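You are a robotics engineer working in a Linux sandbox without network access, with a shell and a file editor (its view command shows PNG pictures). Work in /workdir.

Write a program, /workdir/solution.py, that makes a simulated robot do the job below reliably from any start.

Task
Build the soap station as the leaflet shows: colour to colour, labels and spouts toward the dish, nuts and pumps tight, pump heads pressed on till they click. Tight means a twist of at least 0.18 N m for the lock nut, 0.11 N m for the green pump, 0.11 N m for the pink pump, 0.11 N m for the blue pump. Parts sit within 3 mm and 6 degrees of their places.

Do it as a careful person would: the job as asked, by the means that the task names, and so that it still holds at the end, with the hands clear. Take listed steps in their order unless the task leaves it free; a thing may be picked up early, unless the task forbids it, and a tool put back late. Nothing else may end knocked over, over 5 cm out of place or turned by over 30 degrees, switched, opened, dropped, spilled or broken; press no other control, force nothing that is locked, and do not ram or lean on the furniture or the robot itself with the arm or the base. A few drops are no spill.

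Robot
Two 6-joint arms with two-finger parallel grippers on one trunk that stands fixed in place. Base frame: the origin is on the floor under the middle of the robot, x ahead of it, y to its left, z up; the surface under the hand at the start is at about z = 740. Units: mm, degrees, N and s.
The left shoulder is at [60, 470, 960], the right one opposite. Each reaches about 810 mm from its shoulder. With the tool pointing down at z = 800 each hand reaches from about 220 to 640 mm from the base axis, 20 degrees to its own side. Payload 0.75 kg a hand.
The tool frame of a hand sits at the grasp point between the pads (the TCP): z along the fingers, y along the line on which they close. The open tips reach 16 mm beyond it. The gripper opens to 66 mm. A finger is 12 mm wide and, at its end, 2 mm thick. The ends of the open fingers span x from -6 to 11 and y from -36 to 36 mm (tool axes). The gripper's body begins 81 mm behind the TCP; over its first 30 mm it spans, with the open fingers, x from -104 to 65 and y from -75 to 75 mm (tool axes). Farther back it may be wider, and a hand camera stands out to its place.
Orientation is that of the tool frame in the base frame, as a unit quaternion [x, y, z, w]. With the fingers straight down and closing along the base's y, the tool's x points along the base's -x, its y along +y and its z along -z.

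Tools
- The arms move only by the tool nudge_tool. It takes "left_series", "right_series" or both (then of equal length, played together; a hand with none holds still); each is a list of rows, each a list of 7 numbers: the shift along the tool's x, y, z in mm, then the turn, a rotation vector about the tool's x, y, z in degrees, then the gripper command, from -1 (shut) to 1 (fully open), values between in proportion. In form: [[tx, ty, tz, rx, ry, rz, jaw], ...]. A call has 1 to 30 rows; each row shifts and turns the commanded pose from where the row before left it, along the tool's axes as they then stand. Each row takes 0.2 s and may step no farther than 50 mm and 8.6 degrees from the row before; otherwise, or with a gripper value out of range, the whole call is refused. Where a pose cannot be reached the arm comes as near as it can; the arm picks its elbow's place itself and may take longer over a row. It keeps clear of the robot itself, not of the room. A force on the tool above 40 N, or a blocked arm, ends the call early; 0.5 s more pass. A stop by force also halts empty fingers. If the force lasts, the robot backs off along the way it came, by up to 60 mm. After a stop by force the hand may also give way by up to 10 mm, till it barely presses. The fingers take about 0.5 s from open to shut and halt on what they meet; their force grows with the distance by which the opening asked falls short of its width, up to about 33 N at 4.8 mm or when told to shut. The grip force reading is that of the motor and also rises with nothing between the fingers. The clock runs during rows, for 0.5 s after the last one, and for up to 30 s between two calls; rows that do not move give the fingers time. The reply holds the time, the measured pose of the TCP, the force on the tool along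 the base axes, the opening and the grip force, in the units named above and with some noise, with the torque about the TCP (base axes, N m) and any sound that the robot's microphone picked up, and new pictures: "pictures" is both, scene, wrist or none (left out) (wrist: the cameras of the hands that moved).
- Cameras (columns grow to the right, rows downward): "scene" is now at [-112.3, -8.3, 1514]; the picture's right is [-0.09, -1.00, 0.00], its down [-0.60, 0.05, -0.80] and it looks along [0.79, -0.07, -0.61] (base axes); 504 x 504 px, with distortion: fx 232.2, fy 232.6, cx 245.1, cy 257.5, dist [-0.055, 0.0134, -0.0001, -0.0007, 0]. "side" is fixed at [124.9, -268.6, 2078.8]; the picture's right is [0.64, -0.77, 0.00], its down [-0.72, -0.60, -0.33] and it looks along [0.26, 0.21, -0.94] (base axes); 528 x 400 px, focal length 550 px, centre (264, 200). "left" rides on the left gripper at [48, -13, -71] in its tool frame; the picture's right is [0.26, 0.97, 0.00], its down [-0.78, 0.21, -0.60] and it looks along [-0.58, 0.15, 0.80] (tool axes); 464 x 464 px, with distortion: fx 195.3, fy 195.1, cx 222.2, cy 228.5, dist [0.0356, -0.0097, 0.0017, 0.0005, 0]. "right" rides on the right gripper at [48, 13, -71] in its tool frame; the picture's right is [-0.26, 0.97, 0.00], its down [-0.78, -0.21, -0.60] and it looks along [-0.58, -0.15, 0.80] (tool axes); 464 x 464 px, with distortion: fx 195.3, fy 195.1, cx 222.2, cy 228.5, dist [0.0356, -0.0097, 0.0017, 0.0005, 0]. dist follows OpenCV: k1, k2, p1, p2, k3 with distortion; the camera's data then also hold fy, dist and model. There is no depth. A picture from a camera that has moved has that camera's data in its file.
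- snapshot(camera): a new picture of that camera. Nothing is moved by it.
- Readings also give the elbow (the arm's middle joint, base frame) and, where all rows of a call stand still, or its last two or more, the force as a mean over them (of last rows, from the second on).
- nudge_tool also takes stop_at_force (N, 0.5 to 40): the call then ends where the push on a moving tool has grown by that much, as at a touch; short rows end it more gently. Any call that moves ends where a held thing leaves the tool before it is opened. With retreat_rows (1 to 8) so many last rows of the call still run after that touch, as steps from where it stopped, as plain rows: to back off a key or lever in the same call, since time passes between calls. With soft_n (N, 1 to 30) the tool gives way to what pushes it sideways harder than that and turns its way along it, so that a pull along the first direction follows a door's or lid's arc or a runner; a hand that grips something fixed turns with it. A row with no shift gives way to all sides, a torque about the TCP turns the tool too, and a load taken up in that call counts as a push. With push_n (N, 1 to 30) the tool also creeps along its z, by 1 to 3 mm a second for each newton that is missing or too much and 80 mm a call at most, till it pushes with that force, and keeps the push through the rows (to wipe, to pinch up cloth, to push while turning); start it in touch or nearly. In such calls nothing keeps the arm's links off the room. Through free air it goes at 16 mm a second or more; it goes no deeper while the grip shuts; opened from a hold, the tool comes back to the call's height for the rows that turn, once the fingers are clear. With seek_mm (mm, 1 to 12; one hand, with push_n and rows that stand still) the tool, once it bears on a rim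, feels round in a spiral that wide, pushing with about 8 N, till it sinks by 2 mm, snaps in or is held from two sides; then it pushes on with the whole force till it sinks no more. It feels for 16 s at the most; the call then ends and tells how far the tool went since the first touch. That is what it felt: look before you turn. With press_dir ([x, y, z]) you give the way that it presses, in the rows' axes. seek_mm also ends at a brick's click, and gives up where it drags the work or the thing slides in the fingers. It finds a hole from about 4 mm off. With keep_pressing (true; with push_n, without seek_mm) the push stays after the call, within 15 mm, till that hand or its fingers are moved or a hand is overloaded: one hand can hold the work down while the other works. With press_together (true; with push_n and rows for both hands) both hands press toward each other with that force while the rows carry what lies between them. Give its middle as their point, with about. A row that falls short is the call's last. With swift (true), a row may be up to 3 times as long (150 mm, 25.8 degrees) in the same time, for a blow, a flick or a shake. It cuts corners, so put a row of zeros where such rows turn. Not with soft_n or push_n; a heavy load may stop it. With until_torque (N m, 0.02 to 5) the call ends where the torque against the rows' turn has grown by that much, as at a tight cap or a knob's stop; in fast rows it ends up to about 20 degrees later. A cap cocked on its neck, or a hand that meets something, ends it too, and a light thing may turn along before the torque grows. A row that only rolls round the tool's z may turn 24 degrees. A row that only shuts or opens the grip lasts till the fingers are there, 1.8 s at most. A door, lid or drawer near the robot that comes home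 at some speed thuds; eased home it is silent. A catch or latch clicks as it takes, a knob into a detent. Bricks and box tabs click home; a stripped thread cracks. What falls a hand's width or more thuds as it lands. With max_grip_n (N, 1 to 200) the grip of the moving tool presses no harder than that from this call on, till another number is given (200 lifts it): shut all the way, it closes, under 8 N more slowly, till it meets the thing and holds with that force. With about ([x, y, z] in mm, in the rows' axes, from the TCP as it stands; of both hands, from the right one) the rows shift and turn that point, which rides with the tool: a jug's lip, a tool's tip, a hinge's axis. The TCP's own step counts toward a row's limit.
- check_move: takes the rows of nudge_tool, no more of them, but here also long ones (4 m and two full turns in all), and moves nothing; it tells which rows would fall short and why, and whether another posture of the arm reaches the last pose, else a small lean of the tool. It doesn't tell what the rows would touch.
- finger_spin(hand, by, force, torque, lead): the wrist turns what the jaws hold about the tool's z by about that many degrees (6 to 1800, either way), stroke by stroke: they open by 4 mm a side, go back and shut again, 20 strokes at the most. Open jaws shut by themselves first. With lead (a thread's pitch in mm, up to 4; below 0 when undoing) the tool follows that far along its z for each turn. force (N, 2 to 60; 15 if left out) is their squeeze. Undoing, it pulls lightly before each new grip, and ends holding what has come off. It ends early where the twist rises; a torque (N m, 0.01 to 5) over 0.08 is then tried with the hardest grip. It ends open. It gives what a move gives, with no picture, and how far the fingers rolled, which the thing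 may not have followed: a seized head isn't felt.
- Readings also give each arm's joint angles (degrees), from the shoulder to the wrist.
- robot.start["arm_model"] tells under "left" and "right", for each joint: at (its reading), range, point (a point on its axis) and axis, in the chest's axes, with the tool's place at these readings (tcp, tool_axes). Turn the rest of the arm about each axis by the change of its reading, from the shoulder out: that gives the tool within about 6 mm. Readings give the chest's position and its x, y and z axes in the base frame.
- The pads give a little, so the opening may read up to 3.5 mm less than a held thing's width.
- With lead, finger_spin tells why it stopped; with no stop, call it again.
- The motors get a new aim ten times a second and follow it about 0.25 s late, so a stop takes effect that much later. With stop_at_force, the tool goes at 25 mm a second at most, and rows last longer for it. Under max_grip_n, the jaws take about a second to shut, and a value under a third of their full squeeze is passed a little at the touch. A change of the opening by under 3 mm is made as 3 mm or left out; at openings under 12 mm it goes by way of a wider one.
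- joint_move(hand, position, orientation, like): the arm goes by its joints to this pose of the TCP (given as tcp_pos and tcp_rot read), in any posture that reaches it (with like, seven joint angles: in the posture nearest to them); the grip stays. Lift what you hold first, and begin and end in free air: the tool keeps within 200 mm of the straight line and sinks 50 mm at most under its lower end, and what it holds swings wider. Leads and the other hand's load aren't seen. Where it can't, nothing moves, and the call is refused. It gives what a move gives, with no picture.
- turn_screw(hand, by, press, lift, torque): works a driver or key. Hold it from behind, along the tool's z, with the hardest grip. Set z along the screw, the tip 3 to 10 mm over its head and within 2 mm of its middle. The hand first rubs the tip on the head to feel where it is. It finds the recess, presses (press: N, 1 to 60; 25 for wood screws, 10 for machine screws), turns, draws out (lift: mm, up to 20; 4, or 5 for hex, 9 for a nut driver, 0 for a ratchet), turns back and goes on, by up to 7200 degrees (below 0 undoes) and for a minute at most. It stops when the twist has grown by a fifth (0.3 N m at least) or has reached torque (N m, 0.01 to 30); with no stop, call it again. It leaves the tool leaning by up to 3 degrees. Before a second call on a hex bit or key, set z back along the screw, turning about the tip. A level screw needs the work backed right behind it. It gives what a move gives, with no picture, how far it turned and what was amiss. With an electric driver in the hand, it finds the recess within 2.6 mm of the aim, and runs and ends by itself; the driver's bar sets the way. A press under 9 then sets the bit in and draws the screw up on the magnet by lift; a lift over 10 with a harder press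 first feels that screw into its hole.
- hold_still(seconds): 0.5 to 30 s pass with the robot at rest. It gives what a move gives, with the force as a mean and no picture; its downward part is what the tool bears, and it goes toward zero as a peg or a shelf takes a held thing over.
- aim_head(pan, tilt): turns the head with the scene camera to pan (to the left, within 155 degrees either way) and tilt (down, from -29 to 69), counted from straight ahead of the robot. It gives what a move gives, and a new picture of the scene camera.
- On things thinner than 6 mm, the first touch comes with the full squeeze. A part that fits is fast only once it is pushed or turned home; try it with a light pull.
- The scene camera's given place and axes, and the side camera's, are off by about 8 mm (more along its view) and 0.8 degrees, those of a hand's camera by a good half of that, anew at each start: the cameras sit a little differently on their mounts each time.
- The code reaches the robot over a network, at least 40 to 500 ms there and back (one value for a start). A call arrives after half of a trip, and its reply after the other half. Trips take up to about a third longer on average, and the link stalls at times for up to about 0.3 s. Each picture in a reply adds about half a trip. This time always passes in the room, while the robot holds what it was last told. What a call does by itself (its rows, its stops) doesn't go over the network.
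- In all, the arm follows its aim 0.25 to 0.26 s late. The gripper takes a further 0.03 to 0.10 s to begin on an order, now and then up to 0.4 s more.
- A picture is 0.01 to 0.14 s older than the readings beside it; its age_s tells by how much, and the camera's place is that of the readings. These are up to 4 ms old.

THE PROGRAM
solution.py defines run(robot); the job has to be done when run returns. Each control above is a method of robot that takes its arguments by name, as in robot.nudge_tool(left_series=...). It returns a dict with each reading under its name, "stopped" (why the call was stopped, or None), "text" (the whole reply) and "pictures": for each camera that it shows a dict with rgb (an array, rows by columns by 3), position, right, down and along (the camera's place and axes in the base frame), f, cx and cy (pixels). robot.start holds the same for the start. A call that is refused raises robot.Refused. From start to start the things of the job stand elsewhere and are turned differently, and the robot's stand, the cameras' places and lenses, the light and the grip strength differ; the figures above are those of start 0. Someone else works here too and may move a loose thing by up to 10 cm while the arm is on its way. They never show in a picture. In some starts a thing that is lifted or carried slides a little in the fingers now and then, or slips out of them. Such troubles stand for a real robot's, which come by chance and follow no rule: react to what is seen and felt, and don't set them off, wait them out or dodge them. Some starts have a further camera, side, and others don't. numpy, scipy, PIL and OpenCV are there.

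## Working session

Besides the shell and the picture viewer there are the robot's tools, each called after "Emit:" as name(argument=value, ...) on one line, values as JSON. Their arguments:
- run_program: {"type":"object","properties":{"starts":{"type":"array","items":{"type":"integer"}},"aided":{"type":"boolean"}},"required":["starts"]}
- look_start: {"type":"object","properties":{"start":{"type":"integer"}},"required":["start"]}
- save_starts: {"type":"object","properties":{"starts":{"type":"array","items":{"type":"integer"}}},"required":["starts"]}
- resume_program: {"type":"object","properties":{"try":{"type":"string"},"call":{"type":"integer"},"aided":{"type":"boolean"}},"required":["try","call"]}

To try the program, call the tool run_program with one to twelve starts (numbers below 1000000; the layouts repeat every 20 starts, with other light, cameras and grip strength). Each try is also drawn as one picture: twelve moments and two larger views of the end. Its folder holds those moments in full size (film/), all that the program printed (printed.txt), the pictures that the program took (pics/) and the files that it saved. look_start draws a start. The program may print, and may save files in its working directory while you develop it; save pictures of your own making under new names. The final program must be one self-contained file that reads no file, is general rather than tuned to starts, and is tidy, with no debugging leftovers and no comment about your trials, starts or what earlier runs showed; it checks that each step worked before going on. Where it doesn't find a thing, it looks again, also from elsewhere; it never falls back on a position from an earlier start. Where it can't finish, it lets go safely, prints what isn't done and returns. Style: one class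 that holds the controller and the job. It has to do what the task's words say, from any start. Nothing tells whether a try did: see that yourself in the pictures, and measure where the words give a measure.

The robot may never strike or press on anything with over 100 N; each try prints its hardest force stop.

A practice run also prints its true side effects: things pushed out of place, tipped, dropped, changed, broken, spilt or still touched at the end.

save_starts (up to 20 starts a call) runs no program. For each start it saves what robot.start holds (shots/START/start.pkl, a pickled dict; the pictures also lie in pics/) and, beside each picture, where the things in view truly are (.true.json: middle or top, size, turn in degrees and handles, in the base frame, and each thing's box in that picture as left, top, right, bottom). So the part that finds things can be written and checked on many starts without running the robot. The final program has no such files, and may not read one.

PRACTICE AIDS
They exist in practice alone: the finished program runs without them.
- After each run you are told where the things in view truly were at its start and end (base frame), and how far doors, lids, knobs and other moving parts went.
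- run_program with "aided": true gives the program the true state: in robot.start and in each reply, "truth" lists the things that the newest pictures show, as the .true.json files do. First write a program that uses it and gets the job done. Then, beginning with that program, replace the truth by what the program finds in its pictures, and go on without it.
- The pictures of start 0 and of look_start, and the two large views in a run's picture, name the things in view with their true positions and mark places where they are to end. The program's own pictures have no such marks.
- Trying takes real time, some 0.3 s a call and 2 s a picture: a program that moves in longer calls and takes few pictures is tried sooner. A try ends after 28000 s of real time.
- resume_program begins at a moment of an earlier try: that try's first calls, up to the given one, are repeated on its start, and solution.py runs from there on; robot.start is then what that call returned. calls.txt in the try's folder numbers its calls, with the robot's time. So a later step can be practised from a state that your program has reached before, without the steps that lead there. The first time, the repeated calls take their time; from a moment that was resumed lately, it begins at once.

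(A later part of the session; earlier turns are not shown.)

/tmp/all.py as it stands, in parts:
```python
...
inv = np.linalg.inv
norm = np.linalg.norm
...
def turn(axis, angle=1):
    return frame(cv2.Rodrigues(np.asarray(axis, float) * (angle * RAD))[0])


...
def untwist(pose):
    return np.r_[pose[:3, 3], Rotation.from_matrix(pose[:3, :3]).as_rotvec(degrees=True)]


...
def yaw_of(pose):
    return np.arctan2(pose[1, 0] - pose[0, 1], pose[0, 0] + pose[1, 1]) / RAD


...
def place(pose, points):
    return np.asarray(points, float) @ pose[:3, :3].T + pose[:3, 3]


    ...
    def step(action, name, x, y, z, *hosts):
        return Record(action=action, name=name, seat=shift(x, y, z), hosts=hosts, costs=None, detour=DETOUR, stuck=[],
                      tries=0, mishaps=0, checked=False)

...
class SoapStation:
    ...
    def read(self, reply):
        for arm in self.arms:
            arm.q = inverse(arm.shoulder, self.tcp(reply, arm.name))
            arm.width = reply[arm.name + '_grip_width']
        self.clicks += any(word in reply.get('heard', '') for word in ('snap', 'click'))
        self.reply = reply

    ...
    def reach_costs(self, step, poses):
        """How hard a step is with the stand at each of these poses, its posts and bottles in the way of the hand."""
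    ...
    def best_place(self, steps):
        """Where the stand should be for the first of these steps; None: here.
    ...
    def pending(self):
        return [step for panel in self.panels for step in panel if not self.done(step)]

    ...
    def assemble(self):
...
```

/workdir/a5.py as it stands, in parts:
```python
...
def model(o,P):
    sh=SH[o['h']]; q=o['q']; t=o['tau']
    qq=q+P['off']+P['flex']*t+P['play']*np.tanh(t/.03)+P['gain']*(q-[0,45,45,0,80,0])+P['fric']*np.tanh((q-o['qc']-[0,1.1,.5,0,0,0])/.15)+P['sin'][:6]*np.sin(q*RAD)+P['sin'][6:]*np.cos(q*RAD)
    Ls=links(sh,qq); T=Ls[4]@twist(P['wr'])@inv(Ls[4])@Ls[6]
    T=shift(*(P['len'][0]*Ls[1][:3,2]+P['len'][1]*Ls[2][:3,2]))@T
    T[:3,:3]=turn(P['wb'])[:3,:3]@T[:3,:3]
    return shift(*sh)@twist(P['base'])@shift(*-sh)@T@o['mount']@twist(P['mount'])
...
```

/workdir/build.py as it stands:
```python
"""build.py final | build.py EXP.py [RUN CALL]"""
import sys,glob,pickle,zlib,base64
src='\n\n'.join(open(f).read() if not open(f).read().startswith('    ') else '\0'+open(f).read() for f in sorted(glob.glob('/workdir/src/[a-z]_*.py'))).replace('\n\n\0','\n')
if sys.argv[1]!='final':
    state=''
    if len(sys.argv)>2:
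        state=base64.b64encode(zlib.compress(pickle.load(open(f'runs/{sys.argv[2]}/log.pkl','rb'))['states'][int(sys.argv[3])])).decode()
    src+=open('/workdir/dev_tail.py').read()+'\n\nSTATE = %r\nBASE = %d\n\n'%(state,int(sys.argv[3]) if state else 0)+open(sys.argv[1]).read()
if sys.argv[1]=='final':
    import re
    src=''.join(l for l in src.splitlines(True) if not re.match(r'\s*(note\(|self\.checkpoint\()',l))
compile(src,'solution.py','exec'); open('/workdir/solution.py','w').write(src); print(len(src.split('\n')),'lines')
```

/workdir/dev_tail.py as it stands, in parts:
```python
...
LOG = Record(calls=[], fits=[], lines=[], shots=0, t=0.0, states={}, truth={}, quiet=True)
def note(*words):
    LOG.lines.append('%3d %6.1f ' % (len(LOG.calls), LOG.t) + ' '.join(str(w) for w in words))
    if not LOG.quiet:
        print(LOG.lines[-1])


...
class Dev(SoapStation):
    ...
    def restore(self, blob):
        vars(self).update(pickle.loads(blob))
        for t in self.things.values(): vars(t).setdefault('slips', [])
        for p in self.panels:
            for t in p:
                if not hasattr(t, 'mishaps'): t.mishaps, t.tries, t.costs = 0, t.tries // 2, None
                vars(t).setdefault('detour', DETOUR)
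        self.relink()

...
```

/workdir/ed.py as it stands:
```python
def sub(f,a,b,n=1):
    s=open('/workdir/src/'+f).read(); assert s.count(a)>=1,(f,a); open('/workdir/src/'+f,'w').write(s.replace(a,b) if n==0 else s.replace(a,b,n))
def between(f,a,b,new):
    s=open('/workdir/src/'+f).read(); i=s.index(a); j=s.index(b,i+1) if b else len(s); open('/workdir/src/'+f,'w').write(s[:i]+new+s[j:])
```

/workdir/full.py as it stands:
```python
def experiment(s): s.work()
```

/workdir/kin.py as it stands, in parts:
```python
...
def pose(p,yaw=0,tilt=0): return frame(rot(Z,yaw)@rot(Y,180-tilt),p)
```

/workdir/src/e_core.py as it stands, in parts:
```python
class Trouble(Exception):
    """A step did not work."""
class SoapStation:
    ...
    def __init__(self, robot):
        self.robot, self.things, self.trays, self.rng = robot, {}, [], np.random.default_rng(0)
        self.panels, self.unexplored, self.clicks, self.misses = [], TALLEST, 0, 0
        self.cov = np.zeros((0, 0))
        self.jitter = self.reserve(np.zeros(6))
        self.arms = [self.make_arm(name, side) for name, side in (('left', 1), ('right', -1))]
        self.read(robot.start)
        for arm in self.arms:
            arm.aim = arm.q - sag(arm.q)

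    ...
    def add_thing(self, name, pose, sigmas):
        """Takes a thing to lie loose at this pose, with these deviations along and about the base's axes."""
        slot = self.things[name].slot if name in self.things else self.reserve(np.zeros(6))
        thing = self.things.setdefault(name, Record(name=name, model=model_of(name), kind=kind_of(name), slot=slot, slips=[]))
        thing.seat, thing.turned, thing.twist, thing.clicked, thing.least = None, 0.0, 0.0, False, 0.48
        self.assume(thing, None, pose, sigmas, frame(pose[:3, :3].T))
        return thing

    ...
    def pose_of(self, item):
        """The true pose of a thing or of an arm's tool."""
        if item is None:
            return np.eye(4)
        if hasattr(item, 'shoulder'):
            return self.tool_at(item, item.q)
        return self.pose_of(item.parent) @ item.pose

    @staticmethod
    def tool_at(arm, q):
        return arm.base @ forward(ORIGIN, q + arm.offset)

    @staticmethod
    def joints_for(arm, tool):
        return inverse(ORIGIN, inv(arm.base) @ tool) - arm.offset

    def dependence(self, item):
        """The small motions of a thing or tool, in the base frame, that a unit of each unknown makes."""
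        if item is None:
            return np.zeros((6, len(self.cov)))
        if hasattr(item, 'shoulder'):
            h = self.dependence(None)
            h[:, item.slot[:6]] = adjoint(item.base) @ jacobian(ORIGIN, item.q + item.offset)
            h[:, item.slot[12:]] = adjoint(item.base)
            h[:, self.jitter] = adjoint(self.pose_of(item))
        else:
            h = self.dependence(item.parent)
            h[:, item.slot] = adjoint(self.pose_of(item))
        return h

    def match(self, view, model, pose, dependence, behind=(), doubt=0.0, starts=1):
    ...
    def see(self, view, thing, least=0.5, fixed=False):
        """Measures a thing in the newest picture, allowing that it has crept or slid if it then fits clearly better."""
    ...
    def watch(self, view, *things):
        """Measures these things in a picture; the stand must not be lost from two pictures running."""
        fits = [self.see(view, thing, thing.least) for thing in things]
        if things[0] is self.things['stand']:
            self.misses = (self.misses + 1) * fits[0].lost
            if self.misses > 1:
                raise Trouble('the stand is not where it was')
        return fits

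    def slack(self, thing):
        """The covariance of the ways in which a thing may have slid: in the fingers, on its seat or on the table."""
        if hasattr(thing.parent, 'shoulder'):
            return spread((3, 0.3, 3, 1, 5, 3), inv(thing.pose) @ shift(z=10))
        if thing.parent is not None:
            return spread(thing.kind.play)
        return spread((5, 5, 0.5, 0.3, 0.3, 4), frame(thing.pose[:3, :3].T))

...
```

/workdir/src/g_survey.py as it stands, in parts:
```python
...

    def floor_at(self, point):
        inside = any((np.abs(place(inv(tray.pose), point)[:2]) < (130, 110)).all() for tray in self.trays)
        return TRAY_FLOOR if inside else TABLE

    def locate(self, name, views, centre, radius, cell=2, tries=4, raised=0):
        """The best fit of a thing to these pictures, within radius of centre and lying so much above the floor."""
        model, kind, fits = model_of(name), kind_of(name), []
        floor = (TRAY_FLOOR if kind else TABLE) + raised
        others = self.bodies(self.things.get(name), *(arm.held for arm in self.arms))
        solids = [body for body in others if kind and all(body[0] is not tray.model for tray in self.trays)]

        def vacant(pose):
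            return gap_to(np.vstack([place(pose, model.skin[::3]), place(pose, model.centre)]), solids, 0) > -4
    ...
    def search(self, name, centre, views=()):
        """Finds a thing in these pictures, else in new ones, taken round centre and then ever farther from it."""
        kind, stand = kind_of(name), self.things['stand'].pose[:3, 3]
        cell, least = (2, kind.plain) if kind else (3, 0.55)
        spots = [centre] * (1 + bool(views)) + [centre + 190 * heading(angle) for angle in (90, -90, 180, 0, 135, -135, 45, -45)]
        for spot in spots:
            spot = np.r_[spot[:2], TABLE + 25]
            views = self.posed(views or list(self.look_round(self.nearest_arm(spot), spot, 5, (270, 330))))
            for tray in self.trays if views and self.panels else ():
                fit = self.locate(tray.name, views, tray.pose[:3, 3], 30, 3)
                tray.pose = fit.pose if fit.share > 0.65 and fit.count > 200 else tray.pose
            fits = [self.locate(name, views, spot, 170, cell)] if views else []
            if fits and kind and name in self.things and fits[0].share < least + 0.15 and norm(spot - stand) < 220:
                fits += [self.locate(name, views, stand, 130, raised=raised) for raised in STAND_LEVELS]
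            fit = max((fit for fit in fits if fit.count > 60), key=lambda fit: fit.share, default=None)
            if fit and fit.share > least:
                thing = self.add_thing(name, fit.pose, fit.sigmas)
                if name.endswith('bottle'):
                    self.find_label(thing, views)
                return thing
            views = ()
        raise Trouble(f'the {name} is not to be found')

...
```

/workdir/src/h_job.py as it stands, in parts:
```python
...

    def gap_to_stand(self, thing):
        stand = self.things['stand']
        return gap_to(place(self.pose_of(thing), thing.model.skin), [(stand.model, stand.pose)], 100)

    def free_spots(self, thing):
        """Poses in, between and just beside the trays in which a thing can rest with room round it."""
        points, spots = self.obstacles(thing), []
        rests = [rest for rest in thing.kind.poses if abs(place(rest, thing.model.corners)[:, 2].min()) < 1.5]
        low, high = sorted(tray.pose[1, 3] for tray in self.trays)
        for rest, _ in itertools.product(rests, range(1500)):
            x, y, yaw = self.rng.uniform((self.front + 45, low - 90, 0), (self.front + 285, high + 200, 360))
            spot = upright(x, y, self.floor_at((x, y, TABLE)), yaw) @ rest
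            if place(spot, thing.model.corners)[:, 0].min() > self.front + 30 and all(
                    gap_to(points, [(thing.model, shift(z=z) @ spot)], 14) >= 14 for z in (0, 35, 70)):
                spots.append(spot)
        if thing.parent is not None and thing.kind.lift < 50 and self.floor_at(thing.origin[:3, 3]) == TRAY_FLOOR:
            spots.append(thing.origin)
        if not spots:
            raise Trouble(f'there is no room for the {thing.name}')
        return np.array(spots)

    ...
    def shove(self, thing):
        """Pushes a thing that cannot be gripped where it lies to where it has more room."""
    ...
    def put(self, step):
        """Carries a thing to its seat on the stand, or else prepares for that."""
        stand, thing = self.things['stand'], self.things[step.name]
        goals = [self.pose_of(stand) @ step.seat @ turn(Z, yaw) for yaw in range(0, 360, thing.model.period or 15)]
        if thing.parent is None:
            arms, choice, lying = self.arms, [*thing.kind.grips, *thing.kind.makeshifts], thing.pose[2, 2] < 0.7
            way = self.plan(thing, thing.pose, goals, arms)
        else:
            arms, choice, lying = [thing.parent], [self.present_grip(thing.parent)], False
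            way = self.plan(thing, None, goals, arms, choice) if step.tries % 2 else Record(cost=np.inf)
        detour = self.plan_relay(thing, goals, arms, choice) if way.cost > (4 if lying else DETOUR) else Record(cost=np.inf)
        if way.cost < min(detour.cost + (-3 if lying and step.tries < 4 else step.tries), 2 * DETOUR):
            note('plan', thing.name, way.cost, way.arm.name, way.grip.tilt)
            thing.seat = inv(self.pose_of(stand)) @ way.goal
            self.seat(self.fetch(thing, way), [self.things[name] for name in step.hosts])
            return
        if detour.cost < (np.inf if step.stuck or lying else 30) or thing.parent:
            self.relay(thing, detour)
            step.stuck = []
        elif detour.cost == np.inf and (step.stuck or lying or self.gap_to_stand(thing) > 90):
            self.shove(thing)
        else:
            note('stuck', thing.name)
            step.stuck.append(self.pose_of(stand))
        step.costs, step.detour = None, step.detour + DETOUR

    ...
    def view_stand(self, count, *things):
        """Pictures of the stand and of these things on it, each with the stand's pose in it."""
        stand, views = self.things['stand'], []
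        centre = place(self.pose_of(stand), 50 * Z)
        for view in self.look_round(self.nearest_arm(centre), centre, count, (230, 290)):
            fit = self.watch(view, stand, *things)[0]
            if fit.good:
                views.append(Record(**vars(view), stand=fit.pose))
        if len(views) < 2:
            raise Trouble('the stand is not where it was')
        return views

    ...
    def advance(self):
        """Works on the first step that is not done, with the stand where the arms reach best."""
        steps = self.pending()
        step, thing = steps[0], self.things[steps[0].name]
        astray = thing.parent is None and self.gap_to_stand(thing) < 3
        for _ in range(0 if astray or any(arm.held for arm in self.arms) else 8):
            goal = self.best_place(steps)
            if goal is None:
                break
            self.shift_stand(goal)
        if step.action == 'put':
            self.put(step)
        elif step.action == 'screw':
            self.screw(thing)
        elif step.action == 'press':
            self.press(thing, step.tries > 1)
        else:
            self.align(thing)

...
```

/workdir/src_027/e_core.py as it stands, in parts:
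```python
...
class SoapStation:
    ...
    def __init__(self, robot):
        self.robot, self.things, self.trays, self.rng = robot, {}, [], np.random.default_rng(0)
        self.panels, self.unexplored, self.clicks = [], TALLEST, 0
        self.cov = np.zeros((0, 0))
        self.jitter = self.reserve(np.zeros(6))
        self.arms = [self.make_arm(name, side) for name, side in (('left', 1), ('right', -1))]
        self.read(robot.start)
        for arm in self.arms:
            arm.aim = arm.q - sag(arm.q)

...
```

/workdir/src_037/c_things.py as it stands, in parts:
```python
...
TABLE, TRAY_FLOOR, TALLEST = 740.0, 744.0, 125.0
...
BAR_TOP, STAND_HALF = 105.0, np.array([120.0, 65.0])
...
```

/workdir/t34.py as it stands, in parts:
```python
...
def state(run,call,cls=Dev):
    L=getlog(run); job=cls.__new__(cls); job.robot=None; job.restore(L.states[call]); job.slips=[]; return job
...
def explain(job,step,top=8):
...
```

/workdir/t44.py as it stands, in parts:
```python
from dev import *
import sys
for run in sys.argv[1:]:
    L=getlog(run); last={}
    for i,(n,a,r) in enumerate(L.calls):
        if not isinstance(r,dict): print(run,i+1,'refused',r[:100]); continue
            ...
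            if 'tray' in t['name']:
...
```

```bash
cd /workdir && cat > e1.py <<'E'
from ed import *
between('e_core.py','        """Measures these things in a picture; the stand must not','    def slack(self','''        """Measures these things in a picture; none must be missing from two pictures running."""
        fits = [self.see(view, thing, thing.least) for thing in things]
        for thing, fit in zip(things, fits):
            missed, thing.missed = thing.missed, fit.share < 0.17 and fit.shown >= 14 if thing.kind else fit.lost
            if missed and thing.missed:
                thing.missed = False
                raise Trouble(f'the {thing.name} is not where it was')
        return fits

''')
sub('e_core.py',"self.panels, self.unexplored, self.clicks, self.misses = [], TALLEST, 0, 0","self.panels, self.unexplored, self.clicks = [], TALLEST, 0")
sub('e_core.py',"thing.seat, thing.turned, thing.twist, thing.clicked, thing.least = None, 0.0, 0.0, False, 0.48","thing.seat, thing.turned, thing.twist, thing.clicked, thing.missed, thing.least = None, 0.0, 0.0, False, False, 0.48")
sub('h_job.py',"""            fit = self.watch(view, stand, *things)[0]
            if fit.good:
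""","""            fit = self.watch(view, stand)[0]
            for thing in things:
                self.see(view, thing, thing.least)
            if fit.good:
""")
between('h_job.py',"        elif detour.cost == np.inf and (step.stuck or lying","        step.costs, step.detour","""        elif detour.cost < np.inf or not lying and len(step.stuck) < 2 and self.beyond_stand(thing) < 110:
            note('stuck', thing.name)
            step.stuck.append(self.pose_of(stand))
        elif lying or step.mishaps > 2:
            self.shove(thing)
        else:
            raise Trouble(f'the {thing.name} cannot be gripped')
""")
between('h_job.py',"    def gap_to_stand(self","    def free_spots",'''    def beyond_stand(self, thing):
        """How far a thing's middle lies outside the stand's outline."""
        middle = place(inv(self.pose_of(self.things['stand'])) @ self.pose_of(thing), thing.model.centre)
        return (np.abs(middle[:2]) - STAND_HALF).max()

''')
sub('h_job.py',"self.gap_to_stand(thing) < 3","self.beyond_stand(thing) < 5")
sub('g_survey.py',"""                tray.pose = fit.pose if fit.share > 0.65 and fit.count > 200 else tray.pose
""","""                if fit.share > 0.65 and fit.count > 200:
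                    self.move_tray(tray, fit.pose)
""")
sub('g_survey.py',"""    def floor_at(self, point):
        inside = any((np.abs(place(inv(tray.pose), point)[:2]) < (130, 110)).all() for tray in self.trays)
        return TRAY_FLOOR if inside else TABLE
""",'''    @staticmethod
    def within(tray, point):
        return (np.abs(place(inv(tray.pose), point)[:2]) < (130, 110)).all()

    def floor_at(self, point):
        return TRAY_FLOOR if any(self.within(tray, point) for tray in self.trays) else TABLE

    def move_tray(self, tray, pose):
        """Takes a tray to be at a new pose; if it has clearly been pushed, what lies in it has gone along."""
        move = min((pose @ turn(Z, yaw) @ inv(tray.pose) for yaw in range(0, 360, tray.model.period)), key=lambda move: abs(yaw_of(move)))
        pushed = norm(place(move @ tray.pose, tray.model.corners) - place(tray.pose, tray.model.corners), axis=1).max() > 10
        for thing in [thing for thing in self.things.values() if thing.parent is None and self.within(tray, thing.pose[:3, 3])]:
            if pushed or thing is tray:
                thing.pose = move @ thing.pose
''')
E
python e1.py; grep -n "period" src/b_*.py src/c_things.py | head -20; grep -n "supports" src/*.py | head
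```

```text
src/b_xsearch.py:31:    period = model.period if rest[2, 2] > 0.9 else 360
src/b_xsearch.py:32:    yaws = np.linspace(0, period, int(period * RAD * margin / 2.5) + 1, endpoint=False)
src/b_xsearch.py:42:        scores[np.abs(wrap(yaws - yaws[k], period or 360)) < 25, max(i - 2, 0):i + 3, max(j - 2, 0):j + 3] = -np.inf
src/c_things.py:38:    return shape(edges, solids, period=360)
src/c_things.py:43:    return shape([rectangle(length, width, 15.8, 1, BRIGHT, BRIGHT, radius=0.9, corner=6)], [box(length, width, (0, 16))], period=180)
src/c_things.py:54:    return shape(edges, solids, period=180)
src/c_things.py:62:                 [box(length, width, (0, 8))], period=180)
src/c_things.py:67:    return shape([np.zeros((0, 21))], [box((s * 62, s * 88), (-25, 25), (-12, -2)) for s in (-1, 1)], period=180)
src/c_things.py:73:                 [cylinder(0, 0, (0, 18.6), 12.3)], period=0)
src/c_things.py:83:                 [box((-21.5, 21.5), (-21.5, 21.5), (0, 83)), cylinder(0, 0, (83, 111.5), 11)], period=360)
src/c_things.py:94:                  cylinder(0, 0, (-17, 0), 5.5), cylinder(0, 0, (-70, -17), 2.5)], period=0)
src/c_things.py:103:                 [cylinder(0, 0, (0, 17.5), 11.4), box((-3, 3), (-54, -10), (12, 17.5))], period=360)
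src/c_things.py:114:    return shape(edges, solids, period=360 if rack else 180)
src/c_things.py:122:                 [solid([*outline, *outline + X])], period=360)
src/c_things.py:65:def supports_model():
src/c_things.py:133:            'leaflet': leaflet_model, 'supports': supports_model}[first]()
src/g_survey.py:200:            self.add_thing('supports', self.things['bar'].pose, np.zeros(6))
```

```bash
cd /workdir && cat > e1.py <<'E'
from ed import *
between('g_survey.py',"        for thing in [thing for thing in self.things.values() if thing.parent is None and self.within","    def locate(",'''        inside = [thing for thing in self.things.values() if thing.parent is None and self.within(tray, thing.pose[:3, 3])]
        for thing in inside if pushed else [tray]:
            thing.pose = move @ thing.pose

''')
s=open('/workdir/dev_tail.py').read()
s=s.replace("vars(t).setdefault('slips', [])","vars(t).setdefault('missed', False); vars(t).setdefault('slips', [])")
open('/workdir/dev_tail.py','w').write(s)
E
python e1.py; cat > x13.py <<'E'
def experiment(s):
    for st in s.pending(): st.costs=None
    try: s.assemble()
    except Trouble as t: note('GAVE UP',t)
E
python build.py full.py; cat > t45.py <<'E'
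from t34 import *
job=state('040_start249',760); LOG.quiet=False
st=job.pending()[0]; print(st.name,st.stuck and 'stuck',job.beyond_stand(job.things[st.name])); st.stuck=[]; st.costs=None; st.detour=8
g=job.best_place(job.pending()); print(untwist(job.things['stand'].pose).round(), None if g is None else untwist(g).round())
print([(s.action,s.name,job.reach_costs(s,job.things['stand'].pose[None]).round(1)[0]) for s in job.pending()[:6]])
E
python t45.py; python tr.py 040_start249 0 240 s | grep drag | cut -c1-150
```

```text
2342 lines
green head stuck 32.78905736351487
[336.  46. 740.  -0.  -0.  80.] None
[('put', 'green head', np.float64(3.3)), ('press', 'green head', np.float64(0.0)), ('put', 'pink head', np.float64(0.6)), ('press', 'pink head', np.float64(0.0)), ('put', 'blue head', np.float64(1.1)), ('press', 'blue head', np.float64(0.0))]
26 drag left 20 59.7 [3.4 35] 17 [447 16.9 740 -0.1 0 101] [351.6 37.6 740 0 0 90] [351.6 37.6 740 0 0 90]
155 drag left 10 59.7 [1.7 35] 2 [341.5 31.4 740 0 0 90.3] [351.6 37.6 740 0 0 90] [351.6 37.6 740 0 0 90]
```

```bash
cd /workdir && cat > t45.py <<'E'
from t34 import *
job=state('040_start249',760); LOG.quiet=False
st=job.pending()[0]; explain(job,st,10)
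for n in ('green head','pink head','bottle tray','stand'): print(n,untwist(job.things[n].pose).round(1))
st.costs=None; st.detour=16
g=job.best_place(job.pending()); print(st.stuck and 'stuck', None if g is None else untwist(g).round())
job.things['stand'].pose=g; explain(job,st,3)
E
python t45.py
```

```text
left 0 [0. 0.] [0.3 0.1] ['palm-stand 1.4', 'way-stand 1.4', 'fingers-bottle tray 0.4', 'palm-bottle tray 3.0', 'way-bottle tray 1.0', 'palm-bar -3.6', 'palm-nut 2 -7.6', 'way-nut 2 -7.1'] []
left 0 [-0.  0.] [0.2 0.2] ['palm-stand -14.3', 'way-stand -1.6', 'fingers-bottle tray -0.1', 'palm-bottle tray 3.0', 'way-bottle tray 0.5', 'palm-blue bottle -4.3', 'way-blue bottle -4.3', 'palm-blue pump -7.4', 'way-blue pump -7.4', 'palm-bar -3.7', 'palm-nut 2 -22.1', 'way-nut 2 -7.1'] []
left 0 [0. 0.] [0.3 0.1] ['fingers-bottle tray 2.8', 'palm-bottle tray 3.0', 'way-bottle tray 2.8', 'palm-bar -4.3', 'way-bar -0.9', 'palm-nut 2 3.9'] []
left 0 [-0.  0.] [0.2 0.2] ['palm-stand -16.6', 'way-stand -1.6', 'fingers-bottle tray 2.0', 'way-bottle tray 2.0', 'palm-blue bottle -3.4', 'way-blue bottle -3.4', 'palm-blue pump -6.9', 'way-blue pump -6.8', 'palm-bar -3.7', 'palm-nut 2 -22.1', 'way-nut 2 -7.1'] []
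left 0 [-0.  0.] [0.1 0.3] ['palm-stand -15.1', 'way-stand -1.6', 'fingers-bottle tray 3.9', 'way-bottle tray 3.9', 'palm-blue bottle -5.0', 'way-blue bottle -4.1', 'palm-blue pump -7.0', 'way-blue pump -6.7', 'palm-bar -3.5', 'palm-nut 2 -22.1', 'way-nut 2 -7.1'] []
left -10 [ 1. -2.] [0.1 0.3] ['palm-stand -15.1', 'way-stand -12.2', 'fingers-bottle tray 3.0', 'palm-bottle tray 2.8', 'way-bottle tray 3.3', 'palm-blue bottle -11.5', 'way-blue bottle -9.8', 'palm-blue pump -13.5', 'way-blue pump -13.5', 'palm-bar -19.1', 'way-bar -7.0', 'palm-nut 2 -23.8', 'way-nut 2 -18.5'] []
left -10 [ 0. -2.] [0.2 0.3] ['palm-stand -27.4', 'way-stand -12.6', 'fingers-bottle tray 3.4', 'way-bottle tray 3.5', 'palm-blue bottle -23.5', 'way-blue bottle -21.6', 'palm-blue pump -26.4', 'way-blue pump -25.6', 'palm-bar -20.5', 'way-bar -7.2', 'palm-nut 2 -28.4', 'way-nut 2 -19.5'] []
left 10 [1. 2.] [0.4 0.1] ['fingers-bottle tray -3.8', 'palm-bottle tray -7.1', 'way-bottle tray -1.2'] []
left 10 [0. 2.] [0.4 0.2] ['palm-stand 1.4', 'fingers-bottle tray -4.7', 'palm-bottle tray -7.0', 'way-bottle tray -3.0', 'palm-nut 2 -7.6', 'way-nut 2 3.9'] []
left 10 [-0.  2.] [0.4 0.2] ['palm-stand -2.7', 'fingers-bottle tray -3.6', 'palm-bottle tray -7.0', 'way-bottle tray -2.9', 'palm-nut 2 -9.7'] []
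green head [330.7 223.1 744.    0.    0.  -24.5]
pink head [329.8 297.2 744.    0.    0.  -24.3]
bottle tray [430.5 285.1 740.    0.    0.    1.4]
stand [336.   46.2 739.7  -0.1  -0.1  80.1]
stuck [403.  20. 740.   0.   0.  60.]
left 10 [1. 2.] [0.4 0. ] ['fingers-bottle tray -3.8', 'palm-bottle tray -7.1', 'way-bottle tray -1.2'] []
left 10 [0. 2.] [0.4 0.1] ['fingers-bottle tray -4.7', 'palm-bottle tray -7.0', 'way-bottle tray -3.0'] []
left 10 [-0.  2.] [0.4 0.1] ['fingers-bottle tray -3.6', 'palm-bottle tray -7.0', 'way-bottle tray -2.9'] []
```

```bash
cd /workdir && python build.py x13.py 040_start249 760
```

```text
2345 lines
```

Emit:
resume_program(try="040_start249", call=760)

```text
start 249: the program ran to its end; ended at 2074 s after 134 calls; force stops 0; side effects: none; picture: runs/041_start249/film.png
truly, at the start (base frame, mm): soap station stand middle [441.0, 12.0, 800.0], turned 101.0 degrees; drip dish middle [376.0, -200.0, 752.0], turned 0.0 degrees; drip grid middle [376.0, -275.0, 754.0], turned 0.0 degrees; lock bar middle [426.0, -347.0, 760.0], turned 0.0 degrees; green pump bottle middle [462.0, 201.0, 800.0], turned -90.0 degrees; pink pump bottle middle [462.0, 349.0, 800.0], turned -90.0 degrees; blue pump bottle middle [462.0, 275.0, 800.0], turned -90.0 degrees; lock nut middle [496.0, -205.0, 753.0], turned -90.0 degrees; lock nut middle [496.0, -273.0, 753.0], turned -90.0 degrees; green pump middle [390.0, 275.0, 802.0], turned -90.0 degrees; green pump head middle [317.0, 200.0, 753.0], turned -25.0 degrees; pink pump middle [390.0, 201.0, 802.0], turned -90.0 degrees; pink pump head middle [317.0, 274.0, 753.0], turned -25.0 degrees; blue pump middle [390.0, 349.0, 802.0], turned -90.0 degrees; blue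 pump head middle [317.0, 348.0, 753.0], turned -25.0 degrees; pump bottle tray middle [426.0, 275.0, 779.0], turned -90.0 degrees
truly, at the end (base frame, mm): soap station stand middle [387.0, 21.0, 800.0], turned 62.0 degrees; drip dish middle [416.0, 6.0, 760.0], turned 62.0 degrees; drip grid middle [415.0, 6.0, 766.0], turned -118.0 degrees; lock bar middle [356.0, 38.0, 841.0], turned 62.0 degrees; green pump bottle middle [329.0, -13.0, 808.0], turned 61.0 degrees; pink pump bottle middle [356.0, 37.0, 808.0], turned 62.0 degrees; blue pump bottle middle [382.0, 87.0, 808.0], turned 62.0 degrees; lock nut middle [405.0, 131.0, 855.0], turned 16.0 degrees; lock nut middle [307.0, -57.0, 855.0], turned -77.0 degrees; green pump middle [329.0, -13.0, 833.0], turned -132.0 degrees; green pump head middle [348.0, -23.0, 885.0], turned 63.0 degrees; pink pump middle [356.0, 37.0, 833.0], turned -146.0 degrees; pink pump head middle [375.0, 27.0, 885.0], turned 62.0 degrees; blue pump middle [382.0, 87.0, 833.0], turned -147.0 degrees; blue pump head middle [401.0, 77.0, 886.0], turned 61.0 degrees; pump bottle tray middle [429.0, 284.0, 779.0], turned -91.0 degrees
```

```bash
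cd /workdir && python build.py full.py && for r in runs/040*; do echo -n "$(basename $r) $(grep -c TROUBLE $r/trace.txt) $(grep cpu $r/trace.txt | awk '{print $NF}'); "; done; echo; for s in 245 247 252 243 253 255 257; do grep TROUBLE runs/040_start$s/trace.txt | awk -v s=$s '{$2="";print s,$0}'; done; python t44.py 040_start253
```

```text
2342 lines
040_start240 0 5; 040_start243 3 151; 040_start245 1 106; 040_start247 0 104; 040_start249 22 874; 040_start250 10 129; 040_start252 0 113; 040_start253 1 118; 040_start255 0 103; 040_start257 0 110; 
245 252  TROUBLE the nut 2 is not where it was
243 111  TROUBLE the dish does not go in
243 129  TROUBLE the dish has moved
243 365  TROUBLE the nut 1 is not where it was
253 142  TROUBLE the grid has moved
040_start253 727 FORCE left [369. -27. 882.] 2.5
```

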